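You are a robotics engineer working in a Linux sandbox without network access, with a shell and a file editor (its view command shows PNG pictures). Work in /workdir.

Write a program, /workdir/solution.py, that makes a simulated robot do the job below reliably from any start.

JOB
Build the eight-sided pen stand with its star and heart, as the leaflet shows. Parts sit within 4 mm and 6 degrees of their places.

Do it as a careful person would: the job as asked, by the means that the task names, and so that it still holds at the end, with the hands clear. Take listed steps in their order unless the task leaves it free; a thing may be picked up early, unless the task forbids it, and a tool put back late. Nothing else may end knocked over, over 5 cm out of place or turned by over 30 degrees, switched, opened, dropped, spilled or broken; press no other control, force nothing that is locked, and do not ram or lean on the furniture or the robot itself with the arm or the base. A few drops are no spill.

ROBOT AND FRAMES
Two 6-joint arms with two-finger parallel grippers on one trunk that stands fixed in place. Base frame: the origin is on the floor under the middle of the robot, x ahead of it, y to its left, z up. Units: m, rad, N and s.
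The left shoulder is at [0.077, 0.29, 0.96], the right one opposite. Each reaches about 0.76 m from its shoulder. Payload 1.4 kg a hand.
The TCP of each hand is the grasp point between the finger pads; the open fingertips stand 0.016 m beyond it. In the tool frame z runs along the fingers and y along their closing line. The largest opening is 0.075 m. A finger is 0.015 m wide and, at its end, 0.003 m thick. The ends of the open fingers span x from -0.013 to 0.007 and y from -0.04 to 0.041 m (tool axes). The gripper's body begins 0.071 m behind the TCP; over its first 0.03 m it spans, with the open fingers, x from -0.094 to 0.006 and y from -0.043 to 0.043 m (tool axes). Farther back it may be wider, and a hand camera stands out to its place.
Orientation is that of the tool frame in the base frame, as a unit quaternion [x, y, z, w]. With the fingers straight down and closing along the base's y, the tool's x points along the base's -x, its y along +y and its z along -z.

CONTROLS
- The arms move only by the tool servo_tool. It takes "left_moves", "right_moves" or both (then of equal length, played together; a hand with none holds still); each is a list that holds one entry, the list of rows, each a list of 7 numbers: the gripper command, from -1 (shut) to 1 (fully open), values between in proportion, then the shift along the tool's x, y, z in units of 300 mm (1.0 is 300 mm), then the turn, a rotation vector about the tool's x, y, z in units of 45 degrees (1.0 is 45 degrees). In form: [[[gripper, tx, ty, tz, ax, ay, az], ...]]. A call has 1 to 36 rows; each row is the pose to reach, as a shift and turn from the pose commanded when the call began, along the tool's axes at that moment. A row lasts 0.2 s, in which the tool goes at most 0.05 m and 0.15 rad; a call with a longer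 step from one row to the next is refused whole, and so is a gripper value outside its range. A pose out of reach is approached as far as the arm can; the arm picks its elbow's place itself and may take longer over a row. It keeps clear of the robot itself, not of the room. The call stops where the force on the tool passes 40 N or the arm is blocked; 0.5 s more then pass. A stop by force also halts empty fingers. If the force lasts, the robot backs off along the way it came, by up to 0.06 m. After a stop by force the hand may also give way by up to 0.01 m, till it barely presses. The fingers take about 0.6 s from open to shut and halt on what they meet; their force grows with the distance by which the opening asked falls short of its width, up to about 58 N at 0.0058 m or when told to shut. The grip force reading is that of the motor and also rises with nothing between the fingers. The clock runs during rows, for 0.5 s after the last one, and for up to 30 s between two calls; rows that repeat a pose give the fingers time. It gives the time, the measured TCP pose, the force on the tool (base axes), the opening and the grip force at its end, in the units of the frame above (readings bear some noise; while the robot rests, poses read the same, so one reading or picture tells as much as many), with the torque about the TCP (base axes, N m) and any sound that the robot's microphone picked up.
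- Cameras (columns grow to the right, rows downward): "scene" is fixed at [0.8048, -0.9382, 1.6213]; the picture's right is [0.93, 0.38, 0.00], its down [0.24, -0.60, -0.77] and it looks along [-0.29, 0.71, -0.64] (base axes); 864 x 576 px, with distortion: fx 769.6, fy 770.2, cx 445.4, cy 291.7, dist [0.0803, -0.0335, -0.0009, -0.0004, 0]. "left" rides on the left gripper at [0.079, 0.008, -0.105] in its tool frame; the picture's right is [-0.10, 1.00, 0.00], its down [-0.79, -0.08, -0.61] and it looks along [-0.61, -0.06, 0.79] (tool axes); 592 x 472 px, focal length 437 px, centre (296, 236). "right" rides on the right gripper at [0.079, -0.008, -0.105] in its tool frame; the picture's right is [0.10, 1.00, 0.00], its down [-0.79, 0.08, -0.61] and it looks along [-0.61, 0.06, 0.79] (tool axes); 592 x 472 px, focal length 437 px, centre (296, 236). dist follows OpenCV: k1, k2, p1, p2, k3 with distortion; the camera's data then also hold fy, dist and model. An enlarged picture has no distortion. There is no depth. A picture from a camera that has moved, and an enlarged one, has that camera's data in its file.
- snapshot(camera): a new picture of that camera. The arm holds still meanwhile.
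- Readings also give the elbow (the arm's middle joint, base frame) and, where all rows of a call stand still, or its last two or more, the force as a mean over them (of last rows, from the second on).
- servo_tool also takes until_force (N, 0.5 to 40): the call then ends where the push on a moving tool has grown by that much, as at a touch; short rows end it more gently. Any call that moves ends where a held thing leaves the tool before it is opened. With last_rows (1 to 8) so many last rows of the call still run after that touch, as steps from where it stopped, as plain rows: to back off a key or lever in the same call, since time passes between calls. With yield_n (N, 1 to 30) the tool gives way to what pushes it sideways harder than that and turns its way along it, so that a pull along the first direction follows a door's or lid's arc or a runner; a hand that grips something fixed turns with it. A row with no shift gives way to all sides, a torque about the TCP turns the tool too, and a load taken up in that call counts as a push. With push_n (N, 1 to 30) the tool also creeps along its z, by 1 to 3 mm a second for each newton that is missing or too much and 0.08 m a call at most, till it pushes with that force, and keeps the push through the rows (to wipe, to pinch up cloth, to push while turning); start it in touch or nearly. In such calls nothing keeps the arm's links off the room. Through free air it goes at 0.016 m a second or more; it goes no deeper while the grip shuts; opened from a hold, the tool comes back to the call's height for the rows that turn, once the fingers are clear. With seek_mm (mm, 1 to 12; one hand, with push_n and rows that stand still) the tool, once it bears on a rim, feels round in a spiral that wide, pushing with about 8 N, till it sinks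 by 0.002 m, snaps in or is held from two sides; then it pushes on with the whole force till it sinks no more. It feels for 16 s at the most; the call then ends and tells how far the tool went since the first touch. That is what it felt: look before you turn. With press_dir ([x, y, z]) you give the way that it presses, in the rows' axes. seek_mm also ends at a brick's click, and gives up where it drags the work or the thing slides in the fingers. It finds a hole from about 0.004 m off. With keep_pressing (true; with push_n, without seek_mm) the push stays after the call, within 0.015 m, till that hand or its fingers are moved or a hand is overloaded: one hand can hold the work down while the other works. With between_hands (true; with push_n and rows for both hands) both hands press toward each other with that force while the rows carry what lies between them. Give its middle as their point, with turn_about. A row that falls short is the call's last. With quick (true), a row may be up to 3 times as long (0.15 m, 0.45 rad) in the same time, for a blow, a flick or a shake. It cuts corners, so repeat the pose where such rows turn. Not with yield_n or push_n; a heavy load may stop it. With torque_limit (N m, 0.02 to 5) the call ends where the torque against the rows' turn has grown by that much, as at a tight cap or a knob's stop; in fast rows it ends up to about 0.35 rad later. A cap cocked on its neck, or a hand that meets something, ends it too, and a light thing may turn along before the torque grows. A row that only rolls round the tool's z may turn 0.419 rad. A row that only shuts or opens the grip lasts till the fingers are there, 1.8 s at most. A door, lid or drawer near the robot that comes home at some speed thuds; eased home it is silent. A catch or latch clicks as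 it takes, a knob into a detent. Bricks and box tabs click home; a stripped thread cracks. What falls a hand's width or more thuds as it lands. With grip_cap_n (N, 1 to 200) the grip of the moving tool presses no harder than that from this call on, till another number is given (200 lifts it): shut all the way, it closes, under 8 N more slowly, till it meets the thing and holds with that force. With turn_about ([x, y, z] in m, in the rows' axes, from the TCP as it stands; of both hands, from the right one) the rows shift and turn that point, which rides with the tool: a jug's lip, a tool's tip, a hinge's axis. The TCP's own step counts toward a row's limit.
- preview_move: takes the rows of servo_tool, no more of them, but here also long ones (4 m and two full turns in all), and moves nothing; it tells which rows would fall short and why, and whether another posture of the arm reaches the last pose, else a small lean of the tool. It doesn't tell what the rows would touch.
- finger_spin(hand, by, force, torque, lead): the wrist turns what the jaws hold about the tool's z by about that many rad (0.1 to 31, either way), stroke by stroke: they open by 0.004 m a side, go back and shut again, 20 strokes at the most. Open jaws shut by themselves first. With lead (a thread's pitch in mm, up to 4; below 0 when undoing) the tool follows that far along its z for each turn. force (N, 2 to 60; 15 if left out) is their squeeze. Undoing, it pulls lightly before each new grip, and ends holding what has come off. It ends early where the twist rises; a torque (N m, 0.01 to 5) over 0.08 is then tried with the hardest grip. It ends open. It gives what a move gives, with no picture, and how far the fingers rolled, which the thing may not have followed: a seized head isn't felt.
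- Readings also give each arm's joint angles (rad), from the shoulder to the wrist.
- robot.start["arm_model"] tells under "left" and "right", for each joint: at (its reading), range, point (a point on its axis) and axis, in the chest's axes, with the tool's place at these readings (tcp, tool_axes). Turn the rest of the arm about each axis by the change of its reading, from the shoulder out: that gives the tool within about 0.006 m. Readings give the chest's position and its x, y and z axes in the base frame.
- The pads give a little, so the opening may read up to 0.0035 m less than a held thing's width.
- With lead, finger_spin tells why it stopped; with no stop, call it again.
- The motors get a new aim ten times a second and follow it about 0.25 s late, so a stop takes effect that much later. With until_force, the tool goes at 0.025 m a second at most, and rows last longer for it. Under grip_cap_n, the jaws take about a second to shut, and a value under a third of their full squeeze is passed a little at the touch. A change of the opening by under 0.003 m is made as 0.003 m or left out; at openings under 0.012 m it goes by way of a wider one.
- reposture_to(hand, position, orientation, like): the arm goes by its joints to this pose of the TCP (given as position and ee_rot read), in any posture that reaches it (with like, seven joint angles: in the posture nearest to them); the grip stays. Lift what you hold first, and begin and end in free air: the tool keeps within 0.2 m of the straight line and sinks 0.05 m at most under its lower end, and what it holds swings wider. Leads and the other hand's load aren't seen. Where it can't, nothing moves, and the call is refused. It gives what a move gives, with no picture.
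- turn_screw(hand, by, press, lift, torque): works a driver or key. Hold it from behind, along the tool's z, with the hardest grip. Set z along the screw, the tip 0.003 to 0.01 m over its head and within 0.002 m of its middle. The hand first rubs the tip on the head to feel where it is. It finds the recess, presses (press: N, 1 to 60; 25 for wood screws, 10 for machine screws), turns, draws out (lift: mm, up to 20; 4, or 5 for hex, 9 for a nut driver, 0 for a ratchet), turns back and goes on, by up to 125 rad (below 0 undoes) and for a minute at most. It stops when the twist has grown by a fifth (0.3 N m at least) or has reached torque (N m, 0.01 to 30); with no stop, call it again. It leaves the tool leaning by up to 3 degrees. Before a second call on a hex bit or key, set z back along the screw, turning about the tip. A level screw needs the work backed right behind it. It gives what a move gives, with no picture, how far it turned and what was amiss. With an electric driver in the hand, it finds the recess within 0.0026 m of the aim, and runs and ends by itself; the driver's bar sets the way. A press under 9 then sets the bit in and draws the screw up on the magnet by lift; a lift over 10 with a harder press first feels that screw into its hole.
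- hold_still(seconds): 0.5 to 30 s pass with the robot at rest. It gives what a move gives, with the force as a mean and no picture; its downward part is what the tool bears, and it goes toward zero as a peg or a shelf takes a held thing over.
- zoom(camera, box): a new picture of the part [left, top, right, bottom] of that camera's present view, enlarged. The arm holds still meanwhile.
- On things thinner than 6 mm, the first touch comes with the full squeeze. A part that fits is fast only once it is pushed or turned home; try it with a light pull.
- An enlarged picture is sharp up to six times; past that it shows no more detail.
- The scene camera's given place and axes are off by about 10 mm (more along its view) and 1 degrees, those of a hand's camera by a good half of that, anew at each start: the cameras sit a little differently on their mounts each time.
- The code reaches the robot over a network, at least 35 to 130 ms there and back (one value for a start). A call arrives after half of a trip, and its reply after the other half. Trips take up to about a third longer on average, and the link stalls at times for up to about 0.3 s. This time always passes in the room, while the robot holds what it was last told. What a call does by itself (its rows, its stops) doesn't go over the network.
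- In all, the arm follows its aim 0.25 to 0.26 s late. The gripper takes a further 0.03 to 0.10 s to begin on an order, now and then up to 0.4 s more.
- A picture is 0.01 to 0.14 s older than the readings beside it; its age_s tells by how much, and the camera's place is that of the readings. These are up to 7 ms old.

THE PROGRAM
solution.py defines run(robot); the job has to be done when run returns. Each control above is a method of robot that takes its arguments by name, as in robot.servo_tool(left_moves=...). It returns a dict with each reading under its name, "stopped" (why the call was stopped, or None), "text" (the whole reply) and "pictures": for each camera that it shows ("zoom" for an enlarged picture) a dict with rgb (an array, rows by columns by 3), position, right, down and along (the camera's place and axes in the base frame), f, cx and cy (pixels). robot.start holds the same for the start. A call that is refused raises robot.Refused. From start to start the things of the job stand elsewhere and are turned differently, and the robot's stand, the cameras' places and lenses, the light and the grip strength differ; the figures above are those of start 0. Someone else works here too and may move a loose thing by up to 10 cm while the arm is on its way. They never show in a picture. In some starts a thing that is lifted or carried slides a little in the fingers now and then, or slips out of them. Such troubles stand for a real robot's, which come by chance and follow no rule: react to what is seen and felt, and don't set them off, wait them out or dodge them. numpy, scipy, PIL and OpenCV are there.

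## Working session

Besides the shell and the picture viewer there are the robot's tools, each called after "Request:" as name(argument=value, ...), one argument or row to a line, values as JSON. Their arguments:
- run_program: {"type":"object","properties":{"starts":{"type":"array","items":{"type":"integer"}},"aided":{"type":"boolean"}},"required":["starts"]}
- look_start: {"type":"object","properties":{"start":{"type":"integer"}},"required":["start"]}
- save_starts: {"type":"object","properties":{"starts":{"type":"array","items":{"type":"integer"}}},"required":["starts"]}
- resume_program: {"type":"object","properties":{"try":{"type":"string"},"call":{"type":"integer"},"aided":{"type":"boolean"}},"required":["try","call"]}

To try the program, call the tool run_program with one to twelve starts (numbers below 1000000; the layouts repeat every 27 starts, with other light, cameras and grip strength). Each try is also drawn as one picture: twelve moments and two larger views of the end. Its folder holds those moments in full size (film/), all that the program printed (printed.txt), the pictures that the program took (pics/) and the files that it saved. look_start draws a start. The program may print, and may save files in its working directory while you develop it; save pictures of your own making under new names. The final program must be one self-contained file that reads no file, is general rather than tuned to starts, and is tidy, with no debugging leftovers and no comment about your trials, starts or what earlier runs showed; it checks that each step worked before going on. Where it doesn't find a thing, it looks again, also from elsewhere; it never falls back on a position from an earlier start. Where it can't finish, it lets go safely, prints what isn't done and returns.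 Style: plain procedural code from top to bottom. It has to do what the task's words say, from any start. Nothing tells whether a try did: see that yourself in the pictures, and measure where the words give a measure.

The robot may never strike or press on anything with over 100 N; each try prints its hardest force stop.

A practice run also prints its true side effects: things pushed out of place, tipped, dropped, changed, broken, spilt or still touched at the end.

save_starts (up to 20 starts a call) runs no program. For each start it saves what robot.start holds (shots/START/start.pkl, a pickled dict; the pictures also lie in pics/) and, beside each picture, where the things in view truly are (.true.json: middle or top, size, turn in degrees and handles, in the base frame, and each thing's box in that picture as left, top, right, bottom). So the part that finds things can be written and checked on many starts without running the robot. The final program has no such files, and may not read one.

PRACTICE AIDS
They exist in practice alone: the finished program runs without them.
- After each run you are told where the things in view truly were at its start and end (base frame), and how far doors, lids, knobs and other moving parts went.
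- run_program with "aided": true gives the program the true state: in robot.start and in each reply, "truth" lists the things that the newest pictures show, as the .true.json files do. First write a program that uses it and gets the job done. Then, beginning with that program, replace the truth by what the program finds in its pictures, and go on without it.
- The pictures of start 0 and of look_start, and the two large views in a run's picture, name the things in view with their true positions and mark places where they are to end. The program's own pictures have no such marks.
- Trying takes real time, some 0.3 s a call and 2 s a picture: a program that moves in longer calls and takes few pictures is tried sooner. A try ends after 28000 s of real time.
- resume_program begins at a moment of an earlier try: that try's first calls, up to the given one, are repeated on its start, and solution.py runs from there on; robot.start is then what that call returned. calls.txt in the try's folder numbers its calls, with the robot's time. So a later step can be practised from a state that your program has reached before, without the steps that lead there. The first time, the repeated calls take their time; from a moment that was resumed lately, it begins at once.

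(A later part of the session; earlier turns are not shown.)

Request:
run_program(
  starts=[108,111,114,117,120,123],
  aided=true,
)

```text
start 108: the program ran to its end; ended at 1153 s after 754 calls; force stops 0; side effects: ps stave6 on the floor; ps star on the floor; picture: runs/038_start108/film.png
truly, at the start (base frame, m): pen stand base middle [0.555, -0.056, 0.76], turned -142.0 degrees; card liner middle [0.673, -0.108, 0.776], turned -8.0 degrees; eight-sided rim middle [0.658, -0.268, 0.749], turned 27.0 degrees; card star middle [0.468, 0.087, 0.814], turned -58.0 degrees; card heart middle [0.498, 0.035, 0.784], turned -58.0 degrees; plain stave middle [0.309, -0.017, 0.803], turned -58.0 degrees; green stave middle [0.348, 0.008, 0.803], turned -58.0 degrees; plain stave middle [0.377, -0.038, 0.803], turned -58.0 degrees; green stave middle [0.338, -0.062, 0.803], turned -58.0 degrees; plain stave middle [0.416, -0.013, 0.803], turned -58.0 degrees; green stave middle [0.387, 0.033, 0.803], turned -58.0 degrees; plain stave middle [0.426, 0.057, 0.803], turned -58.0 degrees; green stave middle [0.455, 0.011, 0.803], turned -58.0 degrees; stave holder middle [0.399, 0.008, 0.75], turned -58.0 degrees
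truly, at the end (base frame, m): pen stand base middle [0.488, -0.102, 0.76], turned 6.0 degrees; card liner middle [0.514, -0.1, 0.806], turned -133.0 degrees; eight-sided rim middle [0.515, -0.1, 0.866], turned 51.0 degrees; card star middle [0.205, 0.247, 0.002], turned -30.0 degrees; card heart middle [0.439, -0.132, 0.792], turned 6.0 degrees; plain stave middle [0.545, -0.097, 0.811], turned -84.0 degrees; green stave middle [0.534, -0.077, 0.811], turned -39.0 degrees; plain stave middle [0.517, -0.131, 0.811], turned -173.0 degrees; green stave middle [0.538, -0.12, 0.811], turned -128.0 degrees; plain stave middle [0.511, -0.07, 0.811], turned -174.0 degrees; green stave middle [0.494, -0.124, 0.811], turned -38.0 degrees; plain stave middle [0.228, -0.437, 0.002], turned -155.0 degrees; green stave middle [0.49, -0.08, 0.811], turned -129.0 degrees; stave holder middle [0.398, 0.01, 0.75], turned -58.0 degrees
#0 DROPS [4, 6, 7, 12]
#297 Trouble: the plain part is lost
#422 NOT RECOVERED 6 on table 11
#697 Trouble: the star part is lost
#714 NOT RECOVERED 12 on table 11
#754 FINAL 10 parts; off: []
#754 end 1117s

start 111: the program crashed; ended at 189 s after 158 calls; force stops 0; side effects: none; picture: runs/038_start111/film.png
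truly, at the start (base frame, m): pen stand base middle [0.534, -0.014, 0.76], turned 27.0 degrees; card liner middle [0.685, -0.081, 0.776], turned 29.0 degrees; eight-sided rim middle [0.618, -0.198, 0.749], turned 109.0 degrees; card star middle [0.459, 0.18, 0.814], turned -44.0 degrees; card heart middle [0.501, 0.137, 0.784], turned -44.0 degrees; plain stave middle [0.33, 0.042, 0.803], turned -44.0 degrees; green stave middle [0.362, 0.075, 0.803], turned -44.0 degrees; plain stave middle [0.401, 0.038, 0.803], turned -44.0 degrees; green stave middle [0.369, 0.005, 0.803], turned -44.0 degrees; plain stave middle [0.432, 0.071, 0.803], turned -44.0 degrees; green stave middle [0.394, 0.109, 0.803], turned -44.0 degrees; plain stave middle [0.426, 0.142, 0.803], turned -44.0 degrees; green stave middle [0.464, 0.104, 0.803], turned -44.0 degrees; stave holder middle [0.411, 0.088, 0.75], turned -44.0 degrees; pen stand leaflet middle [0.739, 0.132, 0.873], turned -49.0 degrees
truly, at the end (base frame, m): pen stand base middle [0.496, -0.025, 0.76], turned 49.0 degrees; card liner middle [0.619, -0.06, 0.768], turned 62.0 degrees; eight-sided rim middle [0.618, -0.198, 0.749], turned 109.0 degrees; card star middle [0.459, 0.18, 0.814], turned -44.0 degrees; card heart middle [0.501, 0.137, 0.784], turned -44.0 degrees; plain stave middle [0.33, 0.042, 0.803], turned -44.0 degrees; green stave middle [0.362, 0.075, 0.803], turned -44.0 degrees; plain stave middle [0.401, 0.038, 0.803], turned -44.0 degrees; green stave middle [0.369, 0.005, 0.803], turned -44.0 degrees; plain stave middle [0.432, 0.071, 0.803], turned -44.0 degrees; green stave middle [0.394, 0.109, 0.803], turned -44.0 degrees; plain stave middle [0.426, 0.142, 0.803], turned -44.0 degrees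; green stave middle [0.464, 0.104, 0.803], turned -44.0 degrees; stave holder middle [0.411, 0.088, 0.75], turned -44.0 degrees
#0 DROPS [5, 7, 9, 12]
#63 STOP stopped in row 8 (right hand): the held thing left the tool; the commanded pose is now the measured one
#63 Trouble: the right arm was stopped: stopped in row 8 (right hand): the held thing left the tool; the commanded pose is now the measured one
#69 Trouble: the liner part is not where the right hand should hold it
#92 Trouble: the liner is not to be seen
#155 GAVE UP the liner is on
Traceback (most recent call last):
  File "solution.py", line 1966, in run
    shout('FINAL',verdict())
                  ~~~~~~~^^
  File "solution.py", line 1948, in verdict
    n,r,a,z,t=it.split(); r,a,z,t=(float(x[1:]) for x in (r,a,z,t)); p=r*np.array([np.cos(a*DEG),np.sin(a*DEG)])
    ^^^^^^^^^
ValueError: not enough values to unpack (expected 5, got 0)

start 114: the program ran to its end; ended at 616 s after 303 calls; force stops 0; side effects: ps stave4 is still touched; picture: runs/038_start114/film.png
truly, at the start (base frame, m): pen stand base middle [0.562, -0.216, 0.76], turned 131.0 degrees; card liner middle [0.61, -0.093, 0.776], turned -158.0 degrees; eight-sided rim middle [0.743, -0.221, 0.749], turned 50.0 degrees; card star middle [0.515, 0.139, 0.814], turned -47.0 degrees; card heart middle [0.555, 0.094, 0.784], turned -47.0 degrees; plain stave middle [0.38, 0.007, 0.803], turned -47.0 degrees; green stave middle [0.413, 0.038, 0.803], turned -47.0 degrees; plain stave middle [0.45, -0.001, 0.803], turned -47.0 degrees; green stave middle [0.417, -0.033, 0.803], turned -47.0 degrees; plain stave middle [0.484, 0.031, 0.803], turned -47.0 degrees; green stave middle [0.447, 0.07, 0.803], turned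 -47.0 degrees; plain stave middle [0.48, 0.101, 0.803], turned -47.0 degrees; green stave middle [0.517, 0.062, 0.803], turned -47.0 degrees; stave holder middle [0.463, 0.048, 0.75], turned -47.0 degrees; pen stand leaflet middle [0.734, 0.111, 0.873], turned -45.0 degrees
truly, at the end (base frame, m): pen stand base middle [0.556, -0.098, 0.76], turned 139.0 degrees; card liner middle [0.537, -0.081, 0.806], turned -155.0 degrees; eight-sided rim middle [0.743, -0.221, 0.749], turned 50.0 degrees; card star middle [0.515, 0.139, 0.814], turned -47.0 degrees; card heart middle [0.554, 0.094, 0.784], turned -47.0 degrees; plain stave middle [0.379, 0.008, 0.803], turned -47.0 degrees; green stave middle [0.413, 0.039, 0.803], turned -47.0 degrees; plain stave middle [0.557, -0.057, 0.811], turned -41.0 degrees; green stave middle [0.416, -0.032, 0.803], turned -47.0 degrees; plain stave middle [0.332, -0.045, 0.95], turned -75.0 degrees; green stave middle [0.446, 0.07, 0.803], turned -47.0 degrees; plain stave middle [0.48, 0.102, 0.803], turned -47.0 degrees; green stave middle [0.517, 0.063, 0.803], turned -47.0 degrees; stave holder middle [0.463, 0.049, 0.75], turned -47.0 degrees; pen stand leaflet middle [0.734, 0.111, 0.873], turned -45.0 degrees
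#0 DROPS [3, 4, 5, 7]
#127 Trouble: the right hand missed the plain part
#128 OUT OF REACH
#128 Trouble: the right arm was stopped: out of reach
#225 OUT OF REACH
#225 Trouble: the left arm was stopped: out of reach
#256 OUT OF REACH
#287 OUT OF REACH
#288 OUT OF REACH
#289 OUT OF REACH
#290 OUT OF REACH
#291 OUT OF REACH
#292 OUT OF REACH
#293 OUT OF REACH
#294 OUT OF REACH
#295 OUT OF REACH
#296 NOT RECOVERED 4 on table 12
#296 GAVE UP stave 2 is in
#297 OUT OF REACH
#298 OUT OF REACH
#299 OUT OF REACH
#300 OUT OF REACH
#301 OUT OF REACH
#302 OUT OF REACH
#303 FINAL 2 parts; off: []
#303 end 508s

start 117: the program ran to its end; ended at 390 s after 255 calls; force stops 0; side effects: none; picture: runs/038_start117/film.png
truly, at the start (base frame, m): pen stand base middle [0.637, 0.027, 0.76], turned 40.0 degrees; card liner middle [0.511, -0.076, 0.776], turned 21.0 degrees; eight-sided rim middle [0.734, -0.084, 0.749], turned 47.0 degrees; card star middle [0.525, 0.209, 0.814], turned -37.0 degrees; card heart middle [0.571, 0.172, 0.784], turned -37.0 degrees; plain stave middle [0.414, 0.056, 0.803], turned -37.0 degrees; green stave middle [0.441, 0.093, 0.803], turned -37.0 degrees; plain stave middle [0.484, 0.061, 0.803], turned -37.0 degrees; green stave middle [0.457, 0.024, 0.803], turned -37.0 degrees; plain stave middle [0.512, 0.097, 0.803], turned -37.0 degrees; green stave middle [0.469, 0.13, 0.803], turned -37.0 degrees; plain stave middle [0.496, 0.167, 0.803], turned -37.0 degrees; green stave middle [0.54, 0.134, 0.803], turned -37.0 degrees; stave holder middle [0.489, 0.112, 0.75], turned -37.0 degrees
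truly, at the end (base frame, m): pen stand base middle [0.599, -0.009, 0.76], turned 147.0 degrees; card liner middle [0.577, 0.006, 0.806], turned 110.0 degrees; eight-sided rim middle [0.734, -0.084, 0.749], turned 47.0 degrees; card star middle [0.525, 0.21, 0.814], turned -37.0 degrees; card heart middle [0.571, 0.172, 0.784], turned -37.0 degrees; plain stave middle [0.619, 0.11, 0.742], turned -21.0 degrees; green stave middle [0.441, 0.094, 0.803], turned -37.0 degrees; plain stave middle [0.551, 0.022, 0.811], turned 57.0 degrees; green stave middle [0.457, 0.025, 0.803], turned -37.0 degrees; plain stave middle [0.604, -0.012, 0.811], turned 57.0 degrees; green stave middle [0.469, 0.13, 0.803], turned -37.0 degrees; plain stave middle [0.496, 0.167, 0.803], turned -37.0 degrees; green stave middle [0.539, 0.135, 0.803], turned -37.0 degrees; stave holder middle [0.489, 0.112, 0.75], turned -37.0 degrees
#0 DROPS [5, 6, 8, 13]
#221 Trouble: the fallen plain part cannot be taken up
#254 NOT RECOVERED 5 on table 12
#254 GAVE UP stave 3 is in
#255 FINAL 3 parts; off: []
#255 end 345s

start 120: the program ran to its end; ended at 523 s after 286 calls; force stops 0; side effects: none; picture: runs/038_start120/film.png
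truly, at the start (base frame, m): pen stand base middle [0.467, -0.109, 0.76], turned -135.0 degrees; card liner middle [0.583, -0.016, 0.776], turned 145.0 degrees; eight-sided rim middle [0.723, -0.273, 0.749], turned -109.0 degrees; card star middle [0.45, 0.111, 0.814], turned -42.0 degrees; card heart middle [0.493, 0.069, 0.784], turned -42.0 degrees; plain stave middle [0.325, -0.032, 0.803], turned -42.0 degrees; green stave middle [0.356, 0.003, 0.803], turned -42.0 degrees; plain stave middle [0.396, -0.033, 0.803], turned -42.0 degrees; green stave middle [0.365, -0.068, 0.803], turned -42.0 degrees; plain stave middle [0.427, 0.001, 0.803], turned -42.0 degrees; green stave middle [0.387, 0.037, 0.803], turned -42.0 degrees; plain stave middle [0.418, 0.071, 0.803], turned -42.0 degrees; green stave middle [0.458, 0.035, 0.803], turned -42.0 degrees; stave holder middle [0.405, 0.017, 0.75], turned -42.0 degrees; pen stand leaflet middle [0.723, 0.098, 0.873], turned -50.0 degrees
truly, at the end (base frame, m): pen stand base middle [0.499, -0.092, 0.76], turned 54.0 degrees; card liner middle [0.514, -0.071, 0.806], turned 58.0 degrees; eight-sided rim middle [0.723, -0.273, 0.749], turned -109.0 degrees; card star middle [0.45, 0.111, 0.814], turned -42.0 degrees; card heart middle [0.493, 0.069, 0.784], turned -42.0 degrees; plain stave middle [0.534, 0.063, 0.742], turned 149.0 degrees; green stave middle [0.356, 0.003, 0.803], turned -42.0 degrees; plain stave middle [0.54, -0.089, 0.811], turned -124.0 degrees; green stave middle [0.365, -0.067, 0.803], turned -42.0 degrees; plain stave middle [0.486, -0.052, 0.811], turned -126.0 degrees; green stave middle [0.387, 0.037, 0.803], turned -42.0 degrees; plain stave middle [0.418, 0.071, 0.803], turned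 -42.0 degrees; green stave middle [0.458, 0.035, 0.803], turned -42.0 degrees; stave holder middle [0.405, 0.017, 0.75], turned -42.0 degrees
#0 DROPS [4, 5, 12, 13]
#255 Trouble: the fallen plain part cannot be taken up
#285 NOT RECOVERED 5 on table 12
#285 GAVE UP stave 3 is in
#286 FINAL 3 parts; off: ['plst r34 a92 z14 t3']
#286 end 453s

start 123: the program ran to its end; ended at 1706 s after 1098 calls; force stops 0; side effects: ps stave4 on the floor; ps heart on the floor; picture: runs/038_start123/film.png
truly, at the start (base frame, m): pen stand base middle [0.694, -0.094, 0.76], turned -36.0 degrees; card liner middle [0.67, -0.232, 0.776], turned -125.0 degrees; eight-sided rim middle [0.549, -0.133, 0.749], turned -31.0 degrees; card star middle [0.506, 0.165, 0.814], turned -41.0 degrees; card heart middle [0.55, 0.124, 0.784], turned -41.0 degrees; plain stave middle [0.386, 0.019, 0.803], turned -41.0 degrees; green stave middle [0.416, 0.054, 0.803], turned -41.0 degrees; plain stave middle [0.457, 0.019, 0.803], turned -41.0 degrees; green stave middle [0.427, -0.016, 0.803], turned -41.0 degrees; plain stave middle [0.486, 0.054, 0.803], turned -41.0 degrees; green stave middle [0.445, 0.089, 0.803], turned -41.0 degrees; plain stave middle [0.475, 0.124, 0.803], turned -41.0 degrees; green stave middle [0.516, 0.089, 0.803], turned -41.0 degrees; stave holder middle [0.464, 0.069, 0.75], turned -41.0 degrees
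truly, at the end (base frame, m): pen stand base middle [0.542, -0.064, 0.76], turned 12.0 degrees; card liner middle [0.567, -0.059, 0.806], turned -138.0 degrees; eight-sided rim middle [0.567, -0.058, 0.866], turned -34.0 degrees; card star middle [0.486, -0.051, 0.822], turned 12.0 degrees; card heart middle [0.8, -0.022, 0.003], turned 112.0 degrees; plain stave middle [0.574, -0.088, 0.811], turned -168.0 degrees; green stave middle [0.585, -0.032, 0.811], turned -33.0 degrees; plain stave middle [0.598, -0.052, 0.811], turned -78.0 degrees; green stave middle [0.593, -0.075, 0.811], turned -123.0 degrees; plain stave middle [0.238, -0.274, 0.002], turned 123.0 degrees; green stave middle [0.551, -0.084, 0.811], turned -33.0 degrees; plain stave middle [0.561, -0.028, 0.811], turned -168.0 degrees; green stave middle [0.54, -0.041, 0.811], turned -123.0 degrees; stave holder middle [0.463, 0.07, 0.75], turned -41.0 degrees
#0 DROPS [4, 5, 9, 13]
#222 Trouble: the plain part is lost
#383 NOT RECOVERED 4 on table 11
#969 Trouble: the heart part is lost
#1097 NOT RECOVERED 13 on table 11
#1098 FINAL 10 parts; off: []
#1098 end 1579s
```

View /workdir/runs/038_start111/film.png

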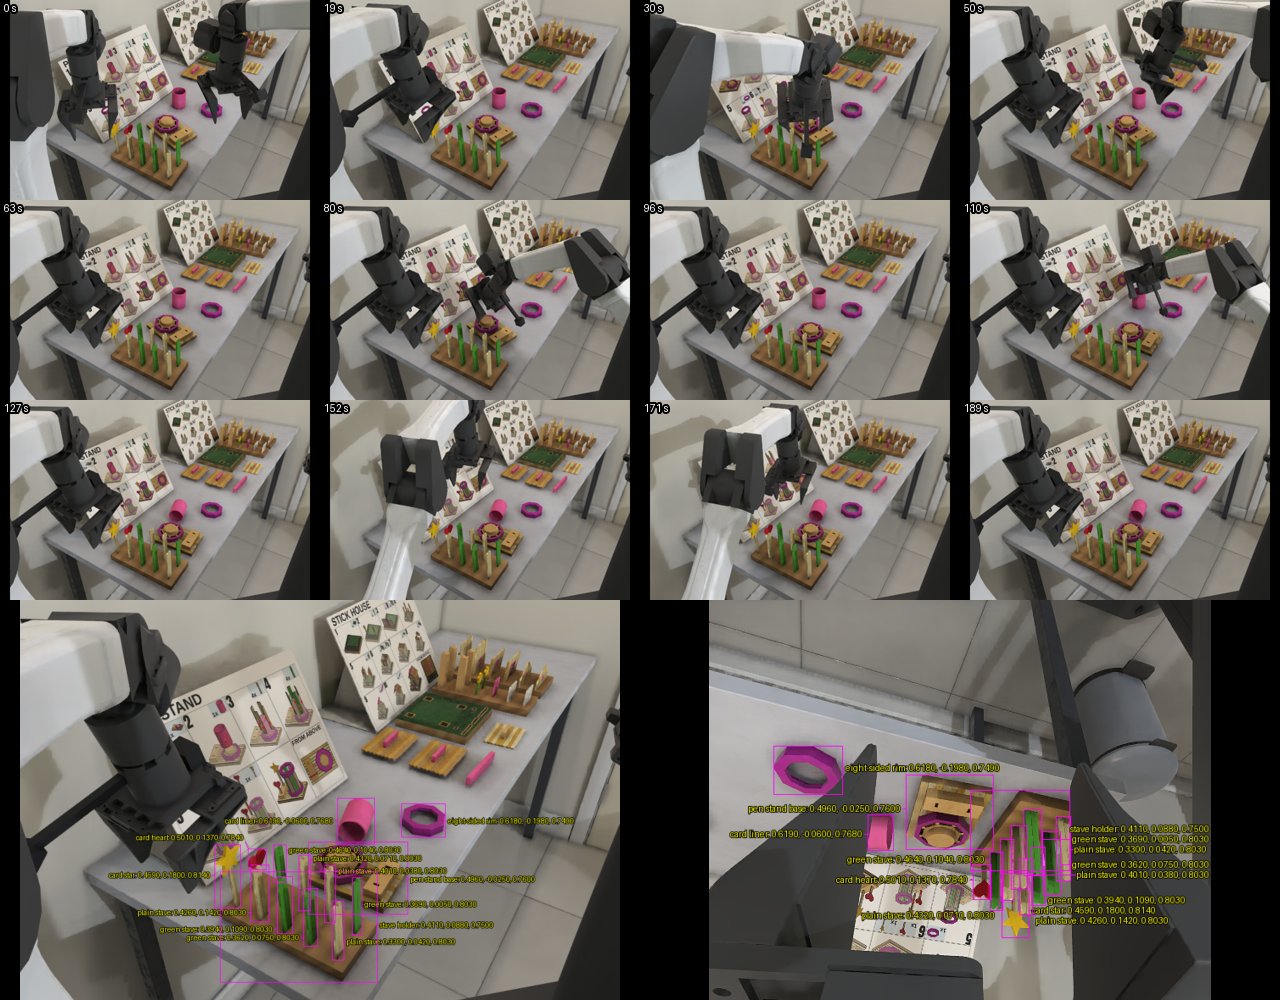

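```bash
cd /workdir && cat src/e_robot.py src/d_arm.py && sed -n 1,400p runs/038_start114/log.txt | awk -F'[# ]' '$2>=215' | cut -c1-220 | head -50
```

```text
# ---------------------------------------------------------------- moving the arms

job = SimpleNamespace()
SHAKE = np.array([0.012, 0.03, -0.03, 0.025, 0.012, 0.012])
LAG = np.array([0.0042, 0.017, 0.012, 0.014, 0.0075, 0.005])
FULL_OPENING = 0.075


class Stuck(Exception):
    """A step cannot be finished."""


def call(control, **arguments):
    reply = getattr(job.robot, control)(**arguments)
    if "left_position" in reply:
        job.reading = reply
    return reply


def read_tool(hand):
    return pose(job.reading[hand + "_position"], Rotation.from_quat(job.reading[hand + "_ee_rot"]).as_matrix())


def joints(hand):
    return backward(hand, read_tool(hand))[0]


def tool_at(hand, q):
    return true_tool(hand, q, job.arms[hand].errors)


def tool(hand):
    return tool_at(hand, joints(hand))


def opening(hand):
    return job.reading[hand + "_width"]


def joints_for(hand, frame):
    """The joint readings at which the tool truly has this pose, and the margin (m) by which it is in reach."""
    errors = job.arms[hand].errors
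    q, slack = backward(hand, inv(foot_of(errors)) @ frame)
    q = q - errors[:6]
    wrist = np.hypot(*(carry(frame, -TCP_FROM_WRIST) - shoulder(hand))[:2])
    stretch = backward(hand, forward(hand, q))[1] if q[2] > 0.3 else -0.01
    return q, min(slack, stretch, 0.1 * np.minimum(q - JOINT_LOW, JOINT_HIGH - q).min(), wrist - 0.17)


def in_reach(hand, frames):
    return all(joints_for(hand, frame)[1] > 6 * MM for frame in frames)


def hand_pose(point, heading, tilt):
    """The TCP at a point; the fingers, leaning by tilt from straight down, point along the heading and close across it."""
    return pose(point) @ turn(z=heading) @ turn(y=-tilt) @ np.diag([-1.0, 1, -1, 1])


def bearing(hand, point):
    return np.arctan2(*(point - shoulder(hand))[1::-1])


def send(hand, commands, **options):
    """Sends joint angles as rows."""
    arm = job.arms[hand]
    while len(commands):
        steps = [inv(forward(hand, arm.sent)) @ forward(hand, q) for q in commands[:36]]
        count = next((k for k, step in enumerate(steps) if np.linalg.norm(rotvec(step)) > 2.6), len(steps))
        rows = [[float(x) for x in (arm.grip, *step[:3, 3] / 0.3, *rotvec(step) / (45 * DEG))] for step in steps[:count]]
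        reply = call("servo_tool", **{hand + "_moves": [rows]}, **options)
        arm.sent, commands = commands[count - 1], commands[count:]
        if reply["stopped"] or "out of reach" in reply["text"]:
            arm.aim = arm.sent = joints(hand)
            raise Stuck(f"the {hand} arm was stopped: {reply['stopped'] or 'out of reach'}")


def play(hand, path):
    """Moves along joint angles, each joint led by what its friction holds back."""
    arm = job.arms[hand]
    lead, commands = arm.sent - arm.sag - arm.aim, []
    for q in path:
        lead = np.clip(lead + np.clip(4 * (q - arm.aim), -0.6 * LAG, 0.6 * LAG), -LAG, LAG)
        commands.append(q + lead + arm.sag)
        arm.aim = q
    send(hand, commands)


def eased(count):
    return (1 - np.cos(np.pi * np.arange(1, count + 1) / count)) / 2


def gap_between(first, second):
    return np.linalg.norm((second - first)[:3, 3]), np.linalg.norm(rotvec(inv(first) @ second))


def between(first, second, part):
    return pose(first[:3, 3] + part * (second - first)[:3, 3], first[:3, :3] @ rot(part * rotvec(inv(first) @ second)))


def paced(hand, curve, pace):
    """Joint angles along a curve (from 0 to 1), eased, with at most pace (m) or 3 * pace (rad) a row."""
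    frames = [forward(hand, curve(part)) for part in np.linspace(0, 1, 21)]
    fastest = max(max(far, turned / 3) for far, turned in map(gap_between, frames, frames[1:])) * 20
    return [curve(part) for part in eased(max(2, int(np.ceil(fastest * np.pi / 2 / pace))))]


def straight(hand, start, goal, pace):
    first = tool_at(hand, start)
    return paced(hand, lambda part: joints_for(hand, between(first, goal, part))[0], pace)


def step_through(hand, *goals, pace=0.003):
    """Moves through these poses in short, even steps."""
    start, path = tool_at(hand, job.arms[hand].aim), []
    for goal in goals:
        far, turned = gap_between(start, goal)
        count = max(3, int(np.ceil(max(far, turned / 3) / pace)))
        path += [joints_for(hand, between(start, goal, (k + 1) / count))[0] for k in range(count)]
        start = goal
    play(hand, path)


def nudge(hand, goal):
    """Moves to a nearby pose from where the tool has really got to."""
    job.arms[hand].aim = joints(hand)
    step_through(hand, goal, pace=0.002)


def shaken(q, strength=1.0, count=18):
    """Commands that wiggle ever less about a posture, so that the joints' friction doesn't hold them off it."""
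    return [q + SHAKE * strength * (-1) ** k * (1 - k / count) for k in range(count + 1)]


def settle(hand, goal, within_mm=1.5, tries=2):
    """Brings the tool to a nearby pose in spite of the friction."""
    arm = job.arms[hand]
    wanted = joints_for(hand, goal)[0]
    for _ in range(tries):
        send(hand, [q + arm.sag for q in straight(hand, arm.aim, goal, 0.012) + shaken(wanted)])
        arm.aim = joints(hand)
        far, turned = gap_between(tool(hand), goal)
        arm.sag = np.clip(arm.sag + 0.4 * (wanted - arm.aim), -0.04, 0.04)
        if max(far, 0.1 * turned) < within_mm * MM:
            return


def grip(hand, width, force=200, rows=4):
    """Sets the fingers' opening and the most that they squeeze. Gives the opening that they reach."""
    arm = job.arms[hand]
    arm.grip = float(np.clip(2 * width / FULL_OPENING - 1, -1, 1))
    send(hand, [arm.sent] * rows, grip_cap_n=force)
    return opening(hand)


# ---------------------------------------------------------------- the arms' geometry and its errors

SIDE = dict(right=1, left=-1)
JOINT_LOW = np.array([-2.583, -1.536, 0.035, -1.536, 0.035, -2.059])
JOINT_HIGH = np.array([3.019, 2.059, 3.054, 1.536, 3.107, 2.059])
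UPPER_ARM, FOREARM, FOREARM_SET, WRIST_LINK = 0.264, 0.245, 0.06, 0.074
TCP_FROM_WRIST = np.array([0.044, 0, 0.1663])
# An arm's errors: six joint offsets, the shift and turn of its camera, the shift and turn of its foot.
ERROR_SPREAD = np.r_[[0.04] * 6, [0.006] * 3, [0.01] * 3, [0.015] * 3, [0.004] * 3]


def shoulder(hand):
    return np.array([0.06, -0.3 * SIDE[hand], 0.96])


def about(axis, angle, position=(0, 0, 0)):
    result = np.eye(4)
    i, j = (axis + 1) % 3, (axis + 2) % 3
    result[i, i] = result[j, j] = np.cos(angle)
    result[j, i], result[i, j] = np.sin(angle), -np.sin(angle)
    result[:3, 3] = position
    return result


def forward(hand, q):
    side = SIDE[hand]
    return (about(2, side * q[0], shoulder(hand)) @ about(1, q[1], (0.02, 0, 0)) @ about(1, q[2], (0, 0, UPPER_ARM))
            @ about(1, q[3], (-FOREARM_SET, 0, FOREARM)) @ about(0, side * (q[4] - np.pi / 2), (0, 0, WRIST_LINK))
            @ about(2, side * q[5]) @ pose(TCP_FROM_WRIST))


def backward(hand, frame):
    """The joint angles for a tool pose, and how much farther the elbow could stretch."""
    side = SIDE[hand]
    wrist = frame[:3, 3] - frame[:3, :3] @ TCP_FROM_WRIST - shoulder(hand)
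    bearing = np.arctan2(wrist[1], wrist[0])
    axes = (about(2, -bearing) @ frame)[:3, :3]
    pitch = np.arctan2(axes[0, 2], axes[2, 2]) % (2 * np.pi)
    out = np.hypot(*wrist[:2]) - 0.02 - WRIST_LINK * np.sin(pitch)
    high = wrist[2] - WRIST_LINK * np.cos(pitch)
    lower, kink = np.hypot(FOREARM, FOREARM_SET), np.arctan2(FOREARM_SET, FOREARM)
    bend = np.arccos(np.clip((out ** 2 + high ** 2 - UPPER_ARM ** 2 - lower ** 2) / (2 * UPPER_ARM * lower), -1, 1))
    lift = np.arctan2(out, high) - np.arctan2(lower * np.sin(bend), UPPER_ARM + lower * np.cos(bend))
    q = [side * bearing, lift, bend + kink, pitch - lift - bend - kink,
         np.pi / 2 + side * np.arcsin(np.clip(-axes[1, 2], -1, 1)), side * np.arctan2(axes[1, 0], axes[1, 1])]
    return np.array(q), UPPER_ARM + lower - np.hypot(out, high)


def foot_of(errors):
    return pose(errors[12:15], rot(errors[15:18]))


def true_tool(hand, q, errors):
    return foot_of(errors) @ forward(hand, q + errors[:6])


def true_mount(mount, errors):
    return mount @ pose(errors[6:9], rot(errors[9:12]))
#218   edges right  tilt 24 width 0.0186 (-0.0 14.9 49.3 | 86.6 -86.6 56.2)
#223   measure  [88.5 86.6 66. ] change (0.6 -1.1 4.0 | -2.2 -0.1 0.1) err [ 0.2 -0.9 -1.1] at (-153.7 -29.7 180.1 | 88.0 10.1 -56.9)
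#225 OUT OF REACH
#225   passed STUCK 0.036 (array([0.4, 0.1, 1.9, 0.6, 1. , 0.5]), np.float64(0.09411355962423207)) (array([ 1.4,  0.2,  2.1,  0.1,  2.4, -1.3]), np.float64(0.06975807972917032))
#225 TROUBLE the left arm was stopped: out of reach
#225 REGROUP
#234   laid right 
#235   refit base True 0.92 (-0.0 -0.0 -0.0 | 0.0 0.0 0.1)
#242   fallen stave 2 True [ 565.2 -255.9  741.8] [-99.6  -9.3   0.1] up 1.00 ([0.556, -0.245, 0.742], -85.0, 90)
#249   edges right  tilt 24 width 0.0186 (-0.0 14.9 49.3 | 86.6 -86.6 56.2)
#254   measure  [89.  89.  64.4] change (0.5 0.1 -2.8 | -0.9 -0.1 0.1) err [-1.4 -1.1 -0.9] at (-149.9 -23.5 175.1 | 88.5 9.1 -57.6)
#256 OUT OF REACH
#256   passed STUCK 0.036 (array([0.4, 0.1, 1.9, 0.6, 1. , 0.5]), np.float64(0.09411355962423207)) (array([ 1.4,  0.2,  2.1,  0.1,  2.4, -1.3]), np.float64(0.06975807972917032))
#256 TROUBLE the left arm was stopped: out of reach
#256 REGROUP
#265   laid right 
#266   refit base True 0.91 (-0.0 -0.0 -0.0 | 0.0 0.0 0.0)
#273   fallen stave 2 True [ 573.  -253.9  741.8] [-99.5  -9.9   0.2] up 1.00 ([0.564, -0.243, 0.742], -85.0, 90)
#280   edges right  tilt 24 width 0.0186 (0.0 14.9 49.3 | 86.6 -86.6 56.2)
#285   measure  [89.5 86.9 73.3] change (-0.5 0.3 -1.6 | -0.6 0.1 -0.0) err [-2.3 -1.5 -1. ] at (-150.9 -24.3 174.6 | 88.6 9.4 -57.6)
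#287 OUT OF REACH
#287   passed STUCK 0.036 (array([0.4, 0.1, 1.9, 0.6, 1. , 0.5]), np.float64(0.09411355962423207)) (array([ 1.4,  0.2,  2.1,  0.1,  2.4, -1.3]), np.float64(0.0697580797291704))
#287 TROUBLE the left arm was stopped: out of reach
#287 REGROUP
#288 OUT OF REACH
#288 TROUBLE the left arm was stopped: out of reach
#288 REGROUP
#289 OUT OF REACH
#289 TROUBLE the left arm was stopped: out of reach
#289 REGROUP
#290 OUT OF REACH
#290 TROUBLE the left arm was stopped: out of reach
#290 REGROUP
#291 OUT OF REACH
#291 TROUBLE the left arm was stopped: out of reach
#291 REGROUP
#292 OUT OF REACH
#292 TROUBLE the left arm was stopped: out of reach
#292 REGROUP
#293 OUT OF REACH
#293 TROUBLE the left arm was stopped: out of reach
#293 REGROUP
#294 OUT OF REACH
#294 TROUBLE the left arm was stopped: out of reach
#294 REGROUP
#295 OUT OF REACH
#295 TROUBLE the left arm was stopped: out of reach
#296 NOT RECOVERED 4 on table 12
#296 GAVE UP stave 2 is in
#296 REGROUP
```

```bash
cd /workdir && awk -F'[# ]' '$2>=50 && $2<=72' runs/038_start111/log.txt | cut -c1-220; sed -n 58,70p runs/038_start111/calls.txt | cut -c1-250; echo; sed -n '224,227p;288,290p' runs/038_start114/calls.txt | cut -c1-300; ls runs/038_start114 | head -20; cat dev/harness.py | head -60
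```

```text
#50   slid (0.0 0.0 0.0 | -0.0 0.0 -0.0)
#52   refit base True 0.82 (2.7 -4.4 0.0 | -0.0 0.0 -5.6)
#52 TRUTH 
#52 ===== 2 the liner is on 93s
#53   refit base True 0.81 (-0.0 0.0 0.0 | -0.0 0.0 0.0)
#54   refit liner True 0.99 (-0.0 0.1 -0.0 | -0.0 -0.0 -2.5)
#55   refit liner True 0.99 (0.0 -0.0 -0.0 | 0.0 -0.0 5.3)
#59   refit liner True 0.94 (0.1 0.0 -0.0 | -0.0 0.0 -4.1)
#61   pinch liner  tilt 50 off 0 width 0.0549 (2.0 -0.4 2.2 | 0.0 -0.2 0.1)
#63 STOP stopped in row 8 (right hand): the held thing left the tool; the commanded pose is now the measured one
#63 TROUBLE the right arm was stopped: stopped in row 8 (right hand): the held thing left the tool; the commanded pose is now the measured one
#63 REGROUP
#66   refit base True 0.81 (-0.0 -0.0 0.0 | -0.0 0.0 -0.0)
#69     restart 0.04 -> 0.12 (1.7 -17.4 0.2 | -1.6 3.6 0.0)
#69   measure STUCK [77.9 88.7 12. ] change (0.0 0.0 0.0 | -0.0 0.0 -0.0) err [-87.2  52.5  84.3] at (3.2 1.4 44.5 | 0.3 -0.6 0.2)
#69 TROUBLE the liner part is not where the right hand should hold it
#69 REGROUP
58 108.4 s servo_tool
59 108.5 s zoom
60 110.5 s servo_tool
61 114.1 s servo_tool
62 116.3 s servo_tool
63 119.3 s servo_tool
64 121.9 s servo_tool
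65 126.7 s servo_tool
66 126.7 s zoom
67 131.6 s servo_tool
68 131.6 s zoom
69 131.8 s zoom
70 134.7 s servo_tool

224 439.5 s servo_tool
225 445.2 s servo_tool
226 450.0 s servo_tool
227 451.6 s servo_tool
288 603.4 s servo_tool
289 604.4 s servo_tool
290 605.4 s servo_tool
calls.txt
ck_0_s0.pkl
ck_190_s4.pkl
ck_34_s1.pkl
ck_67_s2.pkl
ck_96_s3.pkl
dump.pkl
film
film.png
log.pkl
log.txt
pics
printed.txt
solution.py
v0121_1_f.jpg
v0121_2_f.jpg
v0121_3_f.jpg
v0136_4_f.jpg
v0136_5_f.jpg
v0136_6_f.jpg


# ======== dev harness
import pickle, time, sys, traceback
np.set_printoptions(precision=1,suppress=True,linewidth=200)
DEV=SimpleNamespace(calls=0,n=0,t0=time.time(),truth=[],views=[],out=open('log.txt','w'),pics=False,last_truth='')
def say(*a):
    print('#%d'%DEV.calls,*a,file=DEV.out,flush=True)
def shout(*a): say(*a); print('#%d'%DEV.calls,*a)
_call=call
def call(control,**a):
    r=_call(control,**a); DEV.calls+=1; DEV.last=r
    if r.get('truth'):
        t=r['truth']; t=t.get('things',t) if isinstance(t,dict) else t
        DEV.truth=t
    if r.get('stopped'): shout('STOP',r['stopped'][:150])
    elif 'out of reach' in r.get('text',''): shout('OUT OF REACH')
    for line in r.get('text','').split('\n'):
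        if 'sound' in line or 'hear' in line.split(':')[0]: say('SOUND',line[:150])
    return r
def pstr(F): return '(%.1f %.1f %.1f | %.1f %.1f %.1f)'%(*(F[:3,3]*1000),*(rotvec(F)/DEG))
def overlay(view,things,others=[],reach=2):
    im=np.clip(view['rgb'][...,::-1]*170,0,255).astype(np.uint8)
    if not things: return im
    o=outline_of(view,things,others)
    if len(o[0])==0: return im
    f,w=find_edges(view,o,reach)
    for u,ww in zip(project(view,o[0]),w):
        cv2.circle(im,tuple((u*16).astype(int)),14,(0,255,0) if ww>0.1 else (255,0,0),-1,cv2.LINE_AA,4)
    return im
def show(tag,view,things=[],others=[]):
    DEV.n+=1; cv2.imwrite('v%04d_%d_%s.jpg'%(DEV.calls,DEV.n,tag),overlay(view,things,others))
def checkpoint(tag):
    d={k:v for k,v in vars(job).items() if k not in('robot','reading')}
    pickle.dump(d,open('ck_%d_%s.pkl'%(DEV.calls,tag),'wb'))
def restore(robot,path):
    vars(job).update(pickle.load(open(path,'rb'))); job.robot=robot; job.reading=robot.start; vars(job).setdefault('holds',{}); vars(job).setdefault('misses',[])
    DEV.calls=int(path.split('ck_')[-1].split('_')[0])
    if 'left_position' not in job.reading: call('hold_still',seconds=0.5)
def force(hand): return np.array(job.reading[hand+'_ft_force'])
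def around(name,before=None,after=None):
    f=globals()[name]
    def g(*a,**k):
        b=before(*a,**k) if before else None
        try: r=f(*a,**k)
        except Stuck:
            if after: after('STUCK',b,*a,**k)
            raise
        if after: after(r,b,*a,**k)
        return r
    globals()[name]=g
_look=look
def look(*a,**k):
    v=_look(*a,**k); v['n']=DEV.calls; v['name']=a[0]; DEV.views=DEV.views[-3:]+[v]; return v
_fit=fit
def fit(*a,**k):
    r=_fit(*a,**k); DEV.shares=getattr(DEV,'shares',[])[-3:]+[r[1]]; return r
_best_fit=best_fit; DEV.dump=[]
NAMES=dict(plain='plain stave',green='green stave',star='card star',heart='card heart',liner='card liner',rim='eight-sided rim')
def true_error(kind,F):
```

```bash
cd /workdir && cat src/f_space.py src/i_handle.py
```

```text
# ---------------------------------------------------------------- keeping clear of things

HULLS = dict(
    base=[prism(box(-104, 52, -52, 52), 0, 13, 0), prism(box(-94, -62, -42, 42), 0, 29, 0),
          prism(circle(45.5, 8), 0, 29, 0), prism(circle(26, 8), 0, 41, 0)],
    holder=SHAPES["holder"], liner=[prism(circle(29, 12), 0, 72, 0)], rim=[prism(circle(43.3, 8), 0, 18, 0)],
    star=[prism(box(-5, 5, -2, 2), 0, 90, 0), prism(box(-26, 26, -2.5, 2.5), 88, 137, 0)],
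    heart=[prism(box(-5, 5, -2, 2), 0, 45, 0), prism(box(-20, 20, -2.5, 2.5), 42, 77, 0)],
    **{kind: [prism(box(-10, 10, -2, 2), 0, 114, 0)] for kind in ("plain", "green", "stave")})
BLADE = [(15.5, -6), (8, -13), (0, -21), (-10, -31), (-20, -42), (-33, -60), (-44, -97)]


def hand_points(width):
    """Points on the fingers, the gripper's body, the wrist and the camera, in the tool's axes."""
    points = [(x, side * (width / MM / 2 + thick), z) for z, edge in BLADE for side in (-1, 1)
              for x in np.linspace(edge, 5.5, int(2 - edge / 16)) for thick in (0, 3 + 0.33 * (15.5 - z))]
    points += [(x, y, z) for x in np.linspace(-97, 7, 6) for y in np.linspace(-43, 43, 5) for z in (-56, -85)]
    points += [(x, y, z) for x, y in circle(29, 8, (-44, 0)) for z in (-110, -135, -160, -190)]
    points += [(x, 0, -124) for x in (0, 20, 40, 60)]
    points += [(81 + x, y, -123 + z) for x, z in ((15, 0), (0, 15), (-15, 0), (0, -15)) for y in (-18, 0, 18)]
    return np.array(points) * MM


def hull_points(things):
    return np.vstack([carry(frame, hull["points"][::4]) for kind, frame in things for hull in HULLS[kind]])


def gaps_to(points, things):
    """How far each point is at least from the things."""
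    gaps = np.full(len(points), 0.2)
    for kind, frame in things:
        for hull in HULLS[kind]:
            near = np.flatnonzero(np.linalg.norm(points - carry(frame, hull["middle"]), axis=1) < hull["radius"] + 0.05)
            planes = hull["planes"] @ inv(frame)
            gaps[near] = np.minimum(gaps[near], (points[near] @ planes[:, :3].T + planes[:, 3]).max(1))
    return gaps


def other_hand(hand):
    return "left" if hand == "right" else "right"


def things_of(names):
    return [(job.kinds[name], job.poses[name]) for name in names]


def standing(*but):
    """The names of the things whose place is known, apart from those in a hand."""
    return [name for name in job.poses if name not in but and all(name != arm.load for arm in job.arms.values())]


def group_of(name):
    """A thing and what stands in it."""
    return [name] + [other for other in standing() if job.stands_in.get(other) == name]


def loaded_points(hand, width):
    arm = job.arms[hand]
    load = [hull_points([(job.kinds[arm.load], arm.hold)])] if arm.load else []
    return np.vstack([hand_points(width)] + load)


def clearances(hand, frames, width, but=()):
    """For each tool pose, the least gap from the hand and its load to the things, the table and the other hand."""
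    own = loaded_points(hand, width)
    points = np.vstack([carry(frame, own) for frame in frames])
    other = other_hand(hand)
    neighbour = cKDTree(carry(tool(other), loaded_points(other, opening(other))))
    gaps = np.minimum(gaps_to(points, things_of(standing(*but))), points[:, 2] - TABLE)
    gaps = np.minimum(gaps, neighbour.query(points, distance_upper_bound=0.08)[0] - 0.025)
    return gaps.reshape(len(frames), -1).min(1)


def raised(hand, frame, height, back):
    """The pose lifted, and drawn toward the shoulder by back or by as much more as its reach asks."""
    inward = -turn(z=bearing(hand, frame[:3, 3]))[:3, 0]
    choices = [pose(height * UP + inward * (back + more)) @ frame for more in np.arange(0, 0.2, 0.01)]
    return next((choice for choice in choices if joints_for(hand, choice)[1] > 0.003), frame)


def travel(hand, goal, pace=0.04):
    """Goes to a pose in free air, over or round what is in the way."""
    arm = job.arms[hand]
    start, width = tool_at(hand, arm.aim), opening(hand)
    if joints_for(hand, goal)[1] < 0:
        raise Stuck(f"the {hand} hand cannot reach a pose that it needs")
    needed = min(0.02, clearances(hand, [start, goal], width).min() - 2 * MM)
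    routes = []
    for level, back in [(0, 0)] + [(level, back) for back in (0, 0.06, 0.14) for level in (0.86, 0.9, 0.94, 0.98, 1.02)]:
        ends = [raised(hand, end, max(level - end[2, 3], 0), back) for end in (start, goal)]
        first, last = (joints_for(hand, end)[0] for end in ends)
        route = paced(hand, lambda part: first + part * (last - first), pace)
        if level:
            route = straight(hand, arm.aim, ends[0], 0.6 * pace) + route + straight(hand, last, goal, 0.6 * pace)
        else:
            route = paced(hand, lambda part: arm.aim + part * (joints_for(hand, goal)[0] - arm.aim), pace)
        fine = [a + part * (b - a) for a, b in zip([arm.aim] + route, route) for part in (1 / 3, 2 / 3, 1)]
        routes.append((clearances(hand, [tool_at(hand, q) for q in fine], width).min(), route))
        if routes[-1][0] >= needed:
            break
    gap, route = max(routes, key=lambda entry: entry[0])
    if gap < min(needed, 4 * MM):
        raise Stuck(f"the {hand} hand finds no free way")
    play(hand, route)


# ---------------------------------------------------------------- taking hold, measuring what is held, letting go

PAD = np.array([-4.5, 0, 5.5]) * MM
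# For each kind of thing: the opening to come down with, its width between the fingers (mm), and the squeeze (N).
GRIPS = dict(liner=(75, 56, 8), rim=(34, 13.5, 30), plain=(26, 3, 200), green=(26, 3, 200), star=(26, 4, 200), heart=(26, 4, 200))
# For each part that goes into a hole: how high it is gripped, half its foot's width (mm), its lean on entering
# (degrees, forward), and the opening to let go with (mm).
STICKS = dict(plain=(107, 9.75, 5, 14), green=(107, 9.75, 5, 14), star=(112, 4.75, -10, 26), heart=(66, 4.75, -10, 22))


def pad_pose(point, heading, tilt):
    """As hand_pose, with the middle of the finger pads at the point."""
    return hand_pose(point, heading, tilt) @ pose(-PAD)


def load_pose(hand):
    return tool(hand) @ job.arms[hand].hold


def tool_for(hand, frame):
    """The tool pose that gives the load this pose."""
    return frame @ inv(job.arms[hand].hold)


def facing(hand, name, hold, spot):
    """The spot, turned as far as the thing's symmetry allows so that the hand points away from its shoulder."""
    period = PERIOD[job.kinds[name]]
    return spot @ turn(z=period * round(wrap(bearing(hand, spot[:3, 3]) - heading_of(spot @ inv(hold))) / period))


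def upright(name):
    return about(2, yaw_of(job.poses[name]), job.poses[name][:3, 3])


def as_taken(name, grasp):
    """The pose that a thing takes when the fingers close on it: upright, and the rim with a wall flat between them."""
    pad = pose(carry(grasp, PAD))
    skew = wrap(heading_of(grasp) - yaw_of(job.poses[name]), 45 * DEG) if name == "rim" else 0
    return pad @ turn(z=skew) @ inv(pad) @ upright(name)


def wobble():
    """Poses of the rim, from the level of the staves' tops, that draw in the staves that lean out.

    Its low side goes round, coming down outside each stave and rising again farther in.
    """
    return [shift(6 * MM * np.cos(angle), 6 * MM * np.sin(angle)) @ turn(-7 * DEG * np.sin(low), 7 * DEG * np.cos(low))
            for angle in np.arange(0, 570, 15) * DEG for low in [max(angle - 90 * DEG, 0)]]


def grasps_on(hand, name):
    """Tool poses in which to take a part, the best first."""
    kind, frame = job.kinds[name], upright(name)
    way = bearing(hand, frame[:3, 3])
    if kind == "liner":
        return [pad_pose(carry(frame, (0, 0, 0.056 + 0.0003 * (tilt - 45))), way + swing * DEG, tilt * DEG)
                for tilt in range(45, 71, 5) for swing in (0, 20, -20, 40, -40)]
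    if kind == "rim":
        frame = frame @ turn(z=45 * DEG * round(wrap(way - yaw_of(frame)) / (45 * DEG)))
        flats = [frame @ turn(z=swing * DEG) for swing in (0, 45, -45)]
        ways = [(2.3, 0, tilt) for tilt in (45, 50, 55)] + [(-4, skew, 57) for skew in (0, 20, -20)]
        return [pad_pose(carry(flat, np.array([along, side * 33.3, 20]) * MM), yaw_of(flat) + skew * DEG, tilt * DEG)
                for along, skew, tilt in ways for flat in flats for side in (1, -1)]
    return [pad_pose(carry(frame, np.array([3, 0, STICKS[kind][0]]) * MM), yaw_of(frame), tilt * DEG) for tilt in range(35, 71, 5)]


def choose_grasp(hand, name, spot):
    """The grasp that is best clear and in reach both where the part is and where it is to go; None if there is none."""
    kind = job.kinds[name]
    width, lean = GRIPS[kind][0] * MM, STICKS[kind][2] * DEG if kind in STICKS else 0
    best, best_merit = None, 0
    for grasp in grasps_on(hand, name):
        hold = inv(grasp) @ as_taken(name, grasp)
        place = facing(hand, name, hold, spot)
        stops = [place, lifted(place, 0.02), lifted(place, 0.035) @ turn(y=lean)]
        swayed = [lifted(place, 0.011) @ sway for sway in wobble()[6:30:3] if name == "rim" and spot[2, 3] > TABLE + 0.1]
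        poses = [grasp, lifted(grasp, 0.03)] + [stop @ inv(hold) for stop in stops]
        slack = min(joints_for(hand, frame)[1] for frame in poses + [stop @ inv(hold) for stop in swayed])
        gap = min(clearances(hand, poses[:2], width, [name]).min(),
                  clearances(hand, poses[2:], width, [name] + (group_of("base") if name in STAVES else [])).min())
        merit = min(slack, 0.012 if name == "rim" else 0.02) + 2 * min(gap, 0.006)
        if slack > 6 * MM and gap > 2 * MM and merit > best_merit + 1 * MM:
            best, best_merit = grasp, merit
    return best


def pinch(hand, name, grasp, wide, width, force):
    """Comes down on a grasp with the fingers so wide, and shuts them; they have to stop at about this width."""
    support = job.stands_in.get(name, name)
    grip(hand, wide)
    travel(hand, raised(hand, grasp, 0.045, 0.03 if name == "liner" else 0.0))
    settle(hand, lifted(grasp, 0.026))
    before = job.poses[support]
    if not refit(support, 0.02) or gap_between(before, job.poses[support])[0] > 5 * MM:
        raise Stuck(f"the {job.kinds[support]} is not where it was")
    step_through(hand, grasp, pace=0.004)
    if gap_between(tool(hand), grasp)[0] > 3.5 * MM:
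        nudge(hand, grasp)
    if abs(grip(hand, 0, force, 4 if force > 10 else 8) - width) > max(2 * MM, 0.2 * width):
        raise Stuck(f"the {hand} hand missed the {job.kinds[name]}")


def pick(hand, names, spot):
    """Lifts one of these parts, held so that it can be put at the spot."""
    arm = job.arms[hand]
    if arm.load:
        return
    locate(job.stands_in.get(names[0], names[0]))
    name, grasp = next(((name, grasp) for name in names for grasp in [choose_grasp(hand, name, spot)] if grasp is not None), (None, None))
    if name is None:
        raise Stuck(f"the {hand} hand cannot reach the {job.kinds[names[0]]} part")
    wide, width, force = GRIPS[job.kinds[name]]
    job.holds[name] = inv(grasp) @ as_taken(name, grasp)
    pinch(hand, name, grasp, wide * MM, width * MM, force)
    off_centre = (inv(grasp) @ tool(hand))[1, 3]
    arm.load, arm.hold = name, shift(y=off_centre) @ inv(tool(hand)) @ as_taken(name, grasp)
    job.stands_in.pop(name, None)
    step_through(hand, lifted(grasp, 0.02), raised(hand, grasp, 0.04, 0), pace=0.006)


def stand_views(cameras, points, doubt, others):
    """Views of the base and these points, each matched to the base. The scene camera tells if the base has moved."""
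    views = []
    for camera in cameras:
        base = things_of(["base"])
        ring = carry(job.poses["base"], np.c_[circle(0.055, 8), np.full(8, 0.02)])
        view = look(camera, np.vstack([ring, points]), doubt + 6 * MM)
        if camera == "scene":
            motion, share = fit([view], base, others, reaches_for(2.5 * doubt), LEVEL)
            if share < 0.4:
                raise Stuck("the base is not where it was")
            displace(group_of("base"), motion)
        else:
            share = aim_camera(view, base, others, 8 * MM)
        if share >= 0.4:
            views.append(view)
    return views


def measure(hand, name, frame, doubt, spread, pivot):
    """Matches a part near a pose at the base, through the scene camera and that of the other hand. Gives its pose, or None."""
    part = [(job.kinds[name], frame)]
    views = stand_views(["scene", other_hand(hand)], points_of(part), doubt, things_of(standing("base", name)) + part)
    motion, share = best_fit(views, part, things_of(standing(name)), doubt, spread, pivot)
    return motion @ frame if share > 0.45 else None


def measure_load(hand, doubt, needed=True):
    """Measures how the hand holds its load. Gives whether the load was to be seen."""
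    arm = job.arms[hand]
    spread = [doubt] * 3 + [doubt / 0.5, doubt / 0.06, doubt / 0.5]
    seen = measure(hand, arm.load, load_pose(hand), doubt, spread, tool(hand) @ pose(PAD))
    if seen is not None:
        arm.hold = inv(tool(hand)) @ seen
    elif needed:
        raise Stuck(f"the {job.kinds[arm.load]} part is not where the {hand} hand should hold it")
    return seen is not None


def let_go(hand, width, place):
    """Opens the fingers, rises, and notes the load's place."""
    arm = job.arms[hand]
    here = tool(hand)
    job.poses[arm.load], arm.load = place, None
    grip(hand, width)
    step_through(hand, lifted(here, 0.02), raised(hand, here, 0.05, 0), pace=0.006)
```

```bash
cd /workdir && for f in runs/0[23]*/log.txt; do if grep -q "held thing left" $f; then n=$(grep -n "STOP.*held thing left" $f | head -3 | cut -d: -f1); for k in $n; do echo "== $f"; sed -n "$((k-2)),$((k))p" $f | cut -c1-150; done; fi; done | head -90; echo; for r in 02{5,6,7,8,9} 03{0,1,2,3,4,5,6,7,8}; do echo -n "$r:$(ls -d runs/${r}_* | wc -l) "; done
```

```text
== runs/022_start9/log.txt
#409   refit holder True 0.85 (0.0 -0.0 0.0 | -0.0 0.0 -0.0)
#412   pinch stave 5  tilt 45 off -10 width 0.0029 (2.9 -1.2 -0.1 | 0.1 0.5 0.0)
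#414 STOP stopped in row 27 (left hand): the held thing left the tool; the commanded pose is now the measured one
== runs/024_start12/log.txt
#202   refit holder True 0.96 (0.0 -0.1 0.0 | -0.0 0.0 -0.0)
#204   pinch stave 4  tilt 40 off 7 width 0.003 (3.4 0.8 2.2 | -0.1 0.5 0.3)
#206 STOP stopped in row 25 (left hand): the held thing left the tool; the commanded pose is now the measured one
== runs/025_start19/log.txt
#366   refit holder True 0.85 (-0.0 0.0 0.0 | -0.0 0.0 -0.0)
#368   pinch stave 5  tilt 40 off 1 width 0.003 (2.2 -0.1 1.9 | -0.1 0.3 0.0)
#370 STOP stopped in row 28 (left hand): the held thing left the tool; the commanded pose is now the measured one
== runs/038_start111/log.txt
#59   refit liner True 0.94 (0.1 0.0 -0.0 | -0.0 0.0 -4.1)
#61   pinch liner  tilt 50 off 0 width 0.0549 (2.0 -0.4 2.2 | 0.0 -0.2 0.1)
#63 STOP stopped in row 8 (right hand): the held thing left the tool; the commanded pose is now the measured one

025:10 026:1 027:1 028:1 029:1 030:1 031:1 032:1 033:12 034:1 035:1 036:6 037:6 038:6 
```

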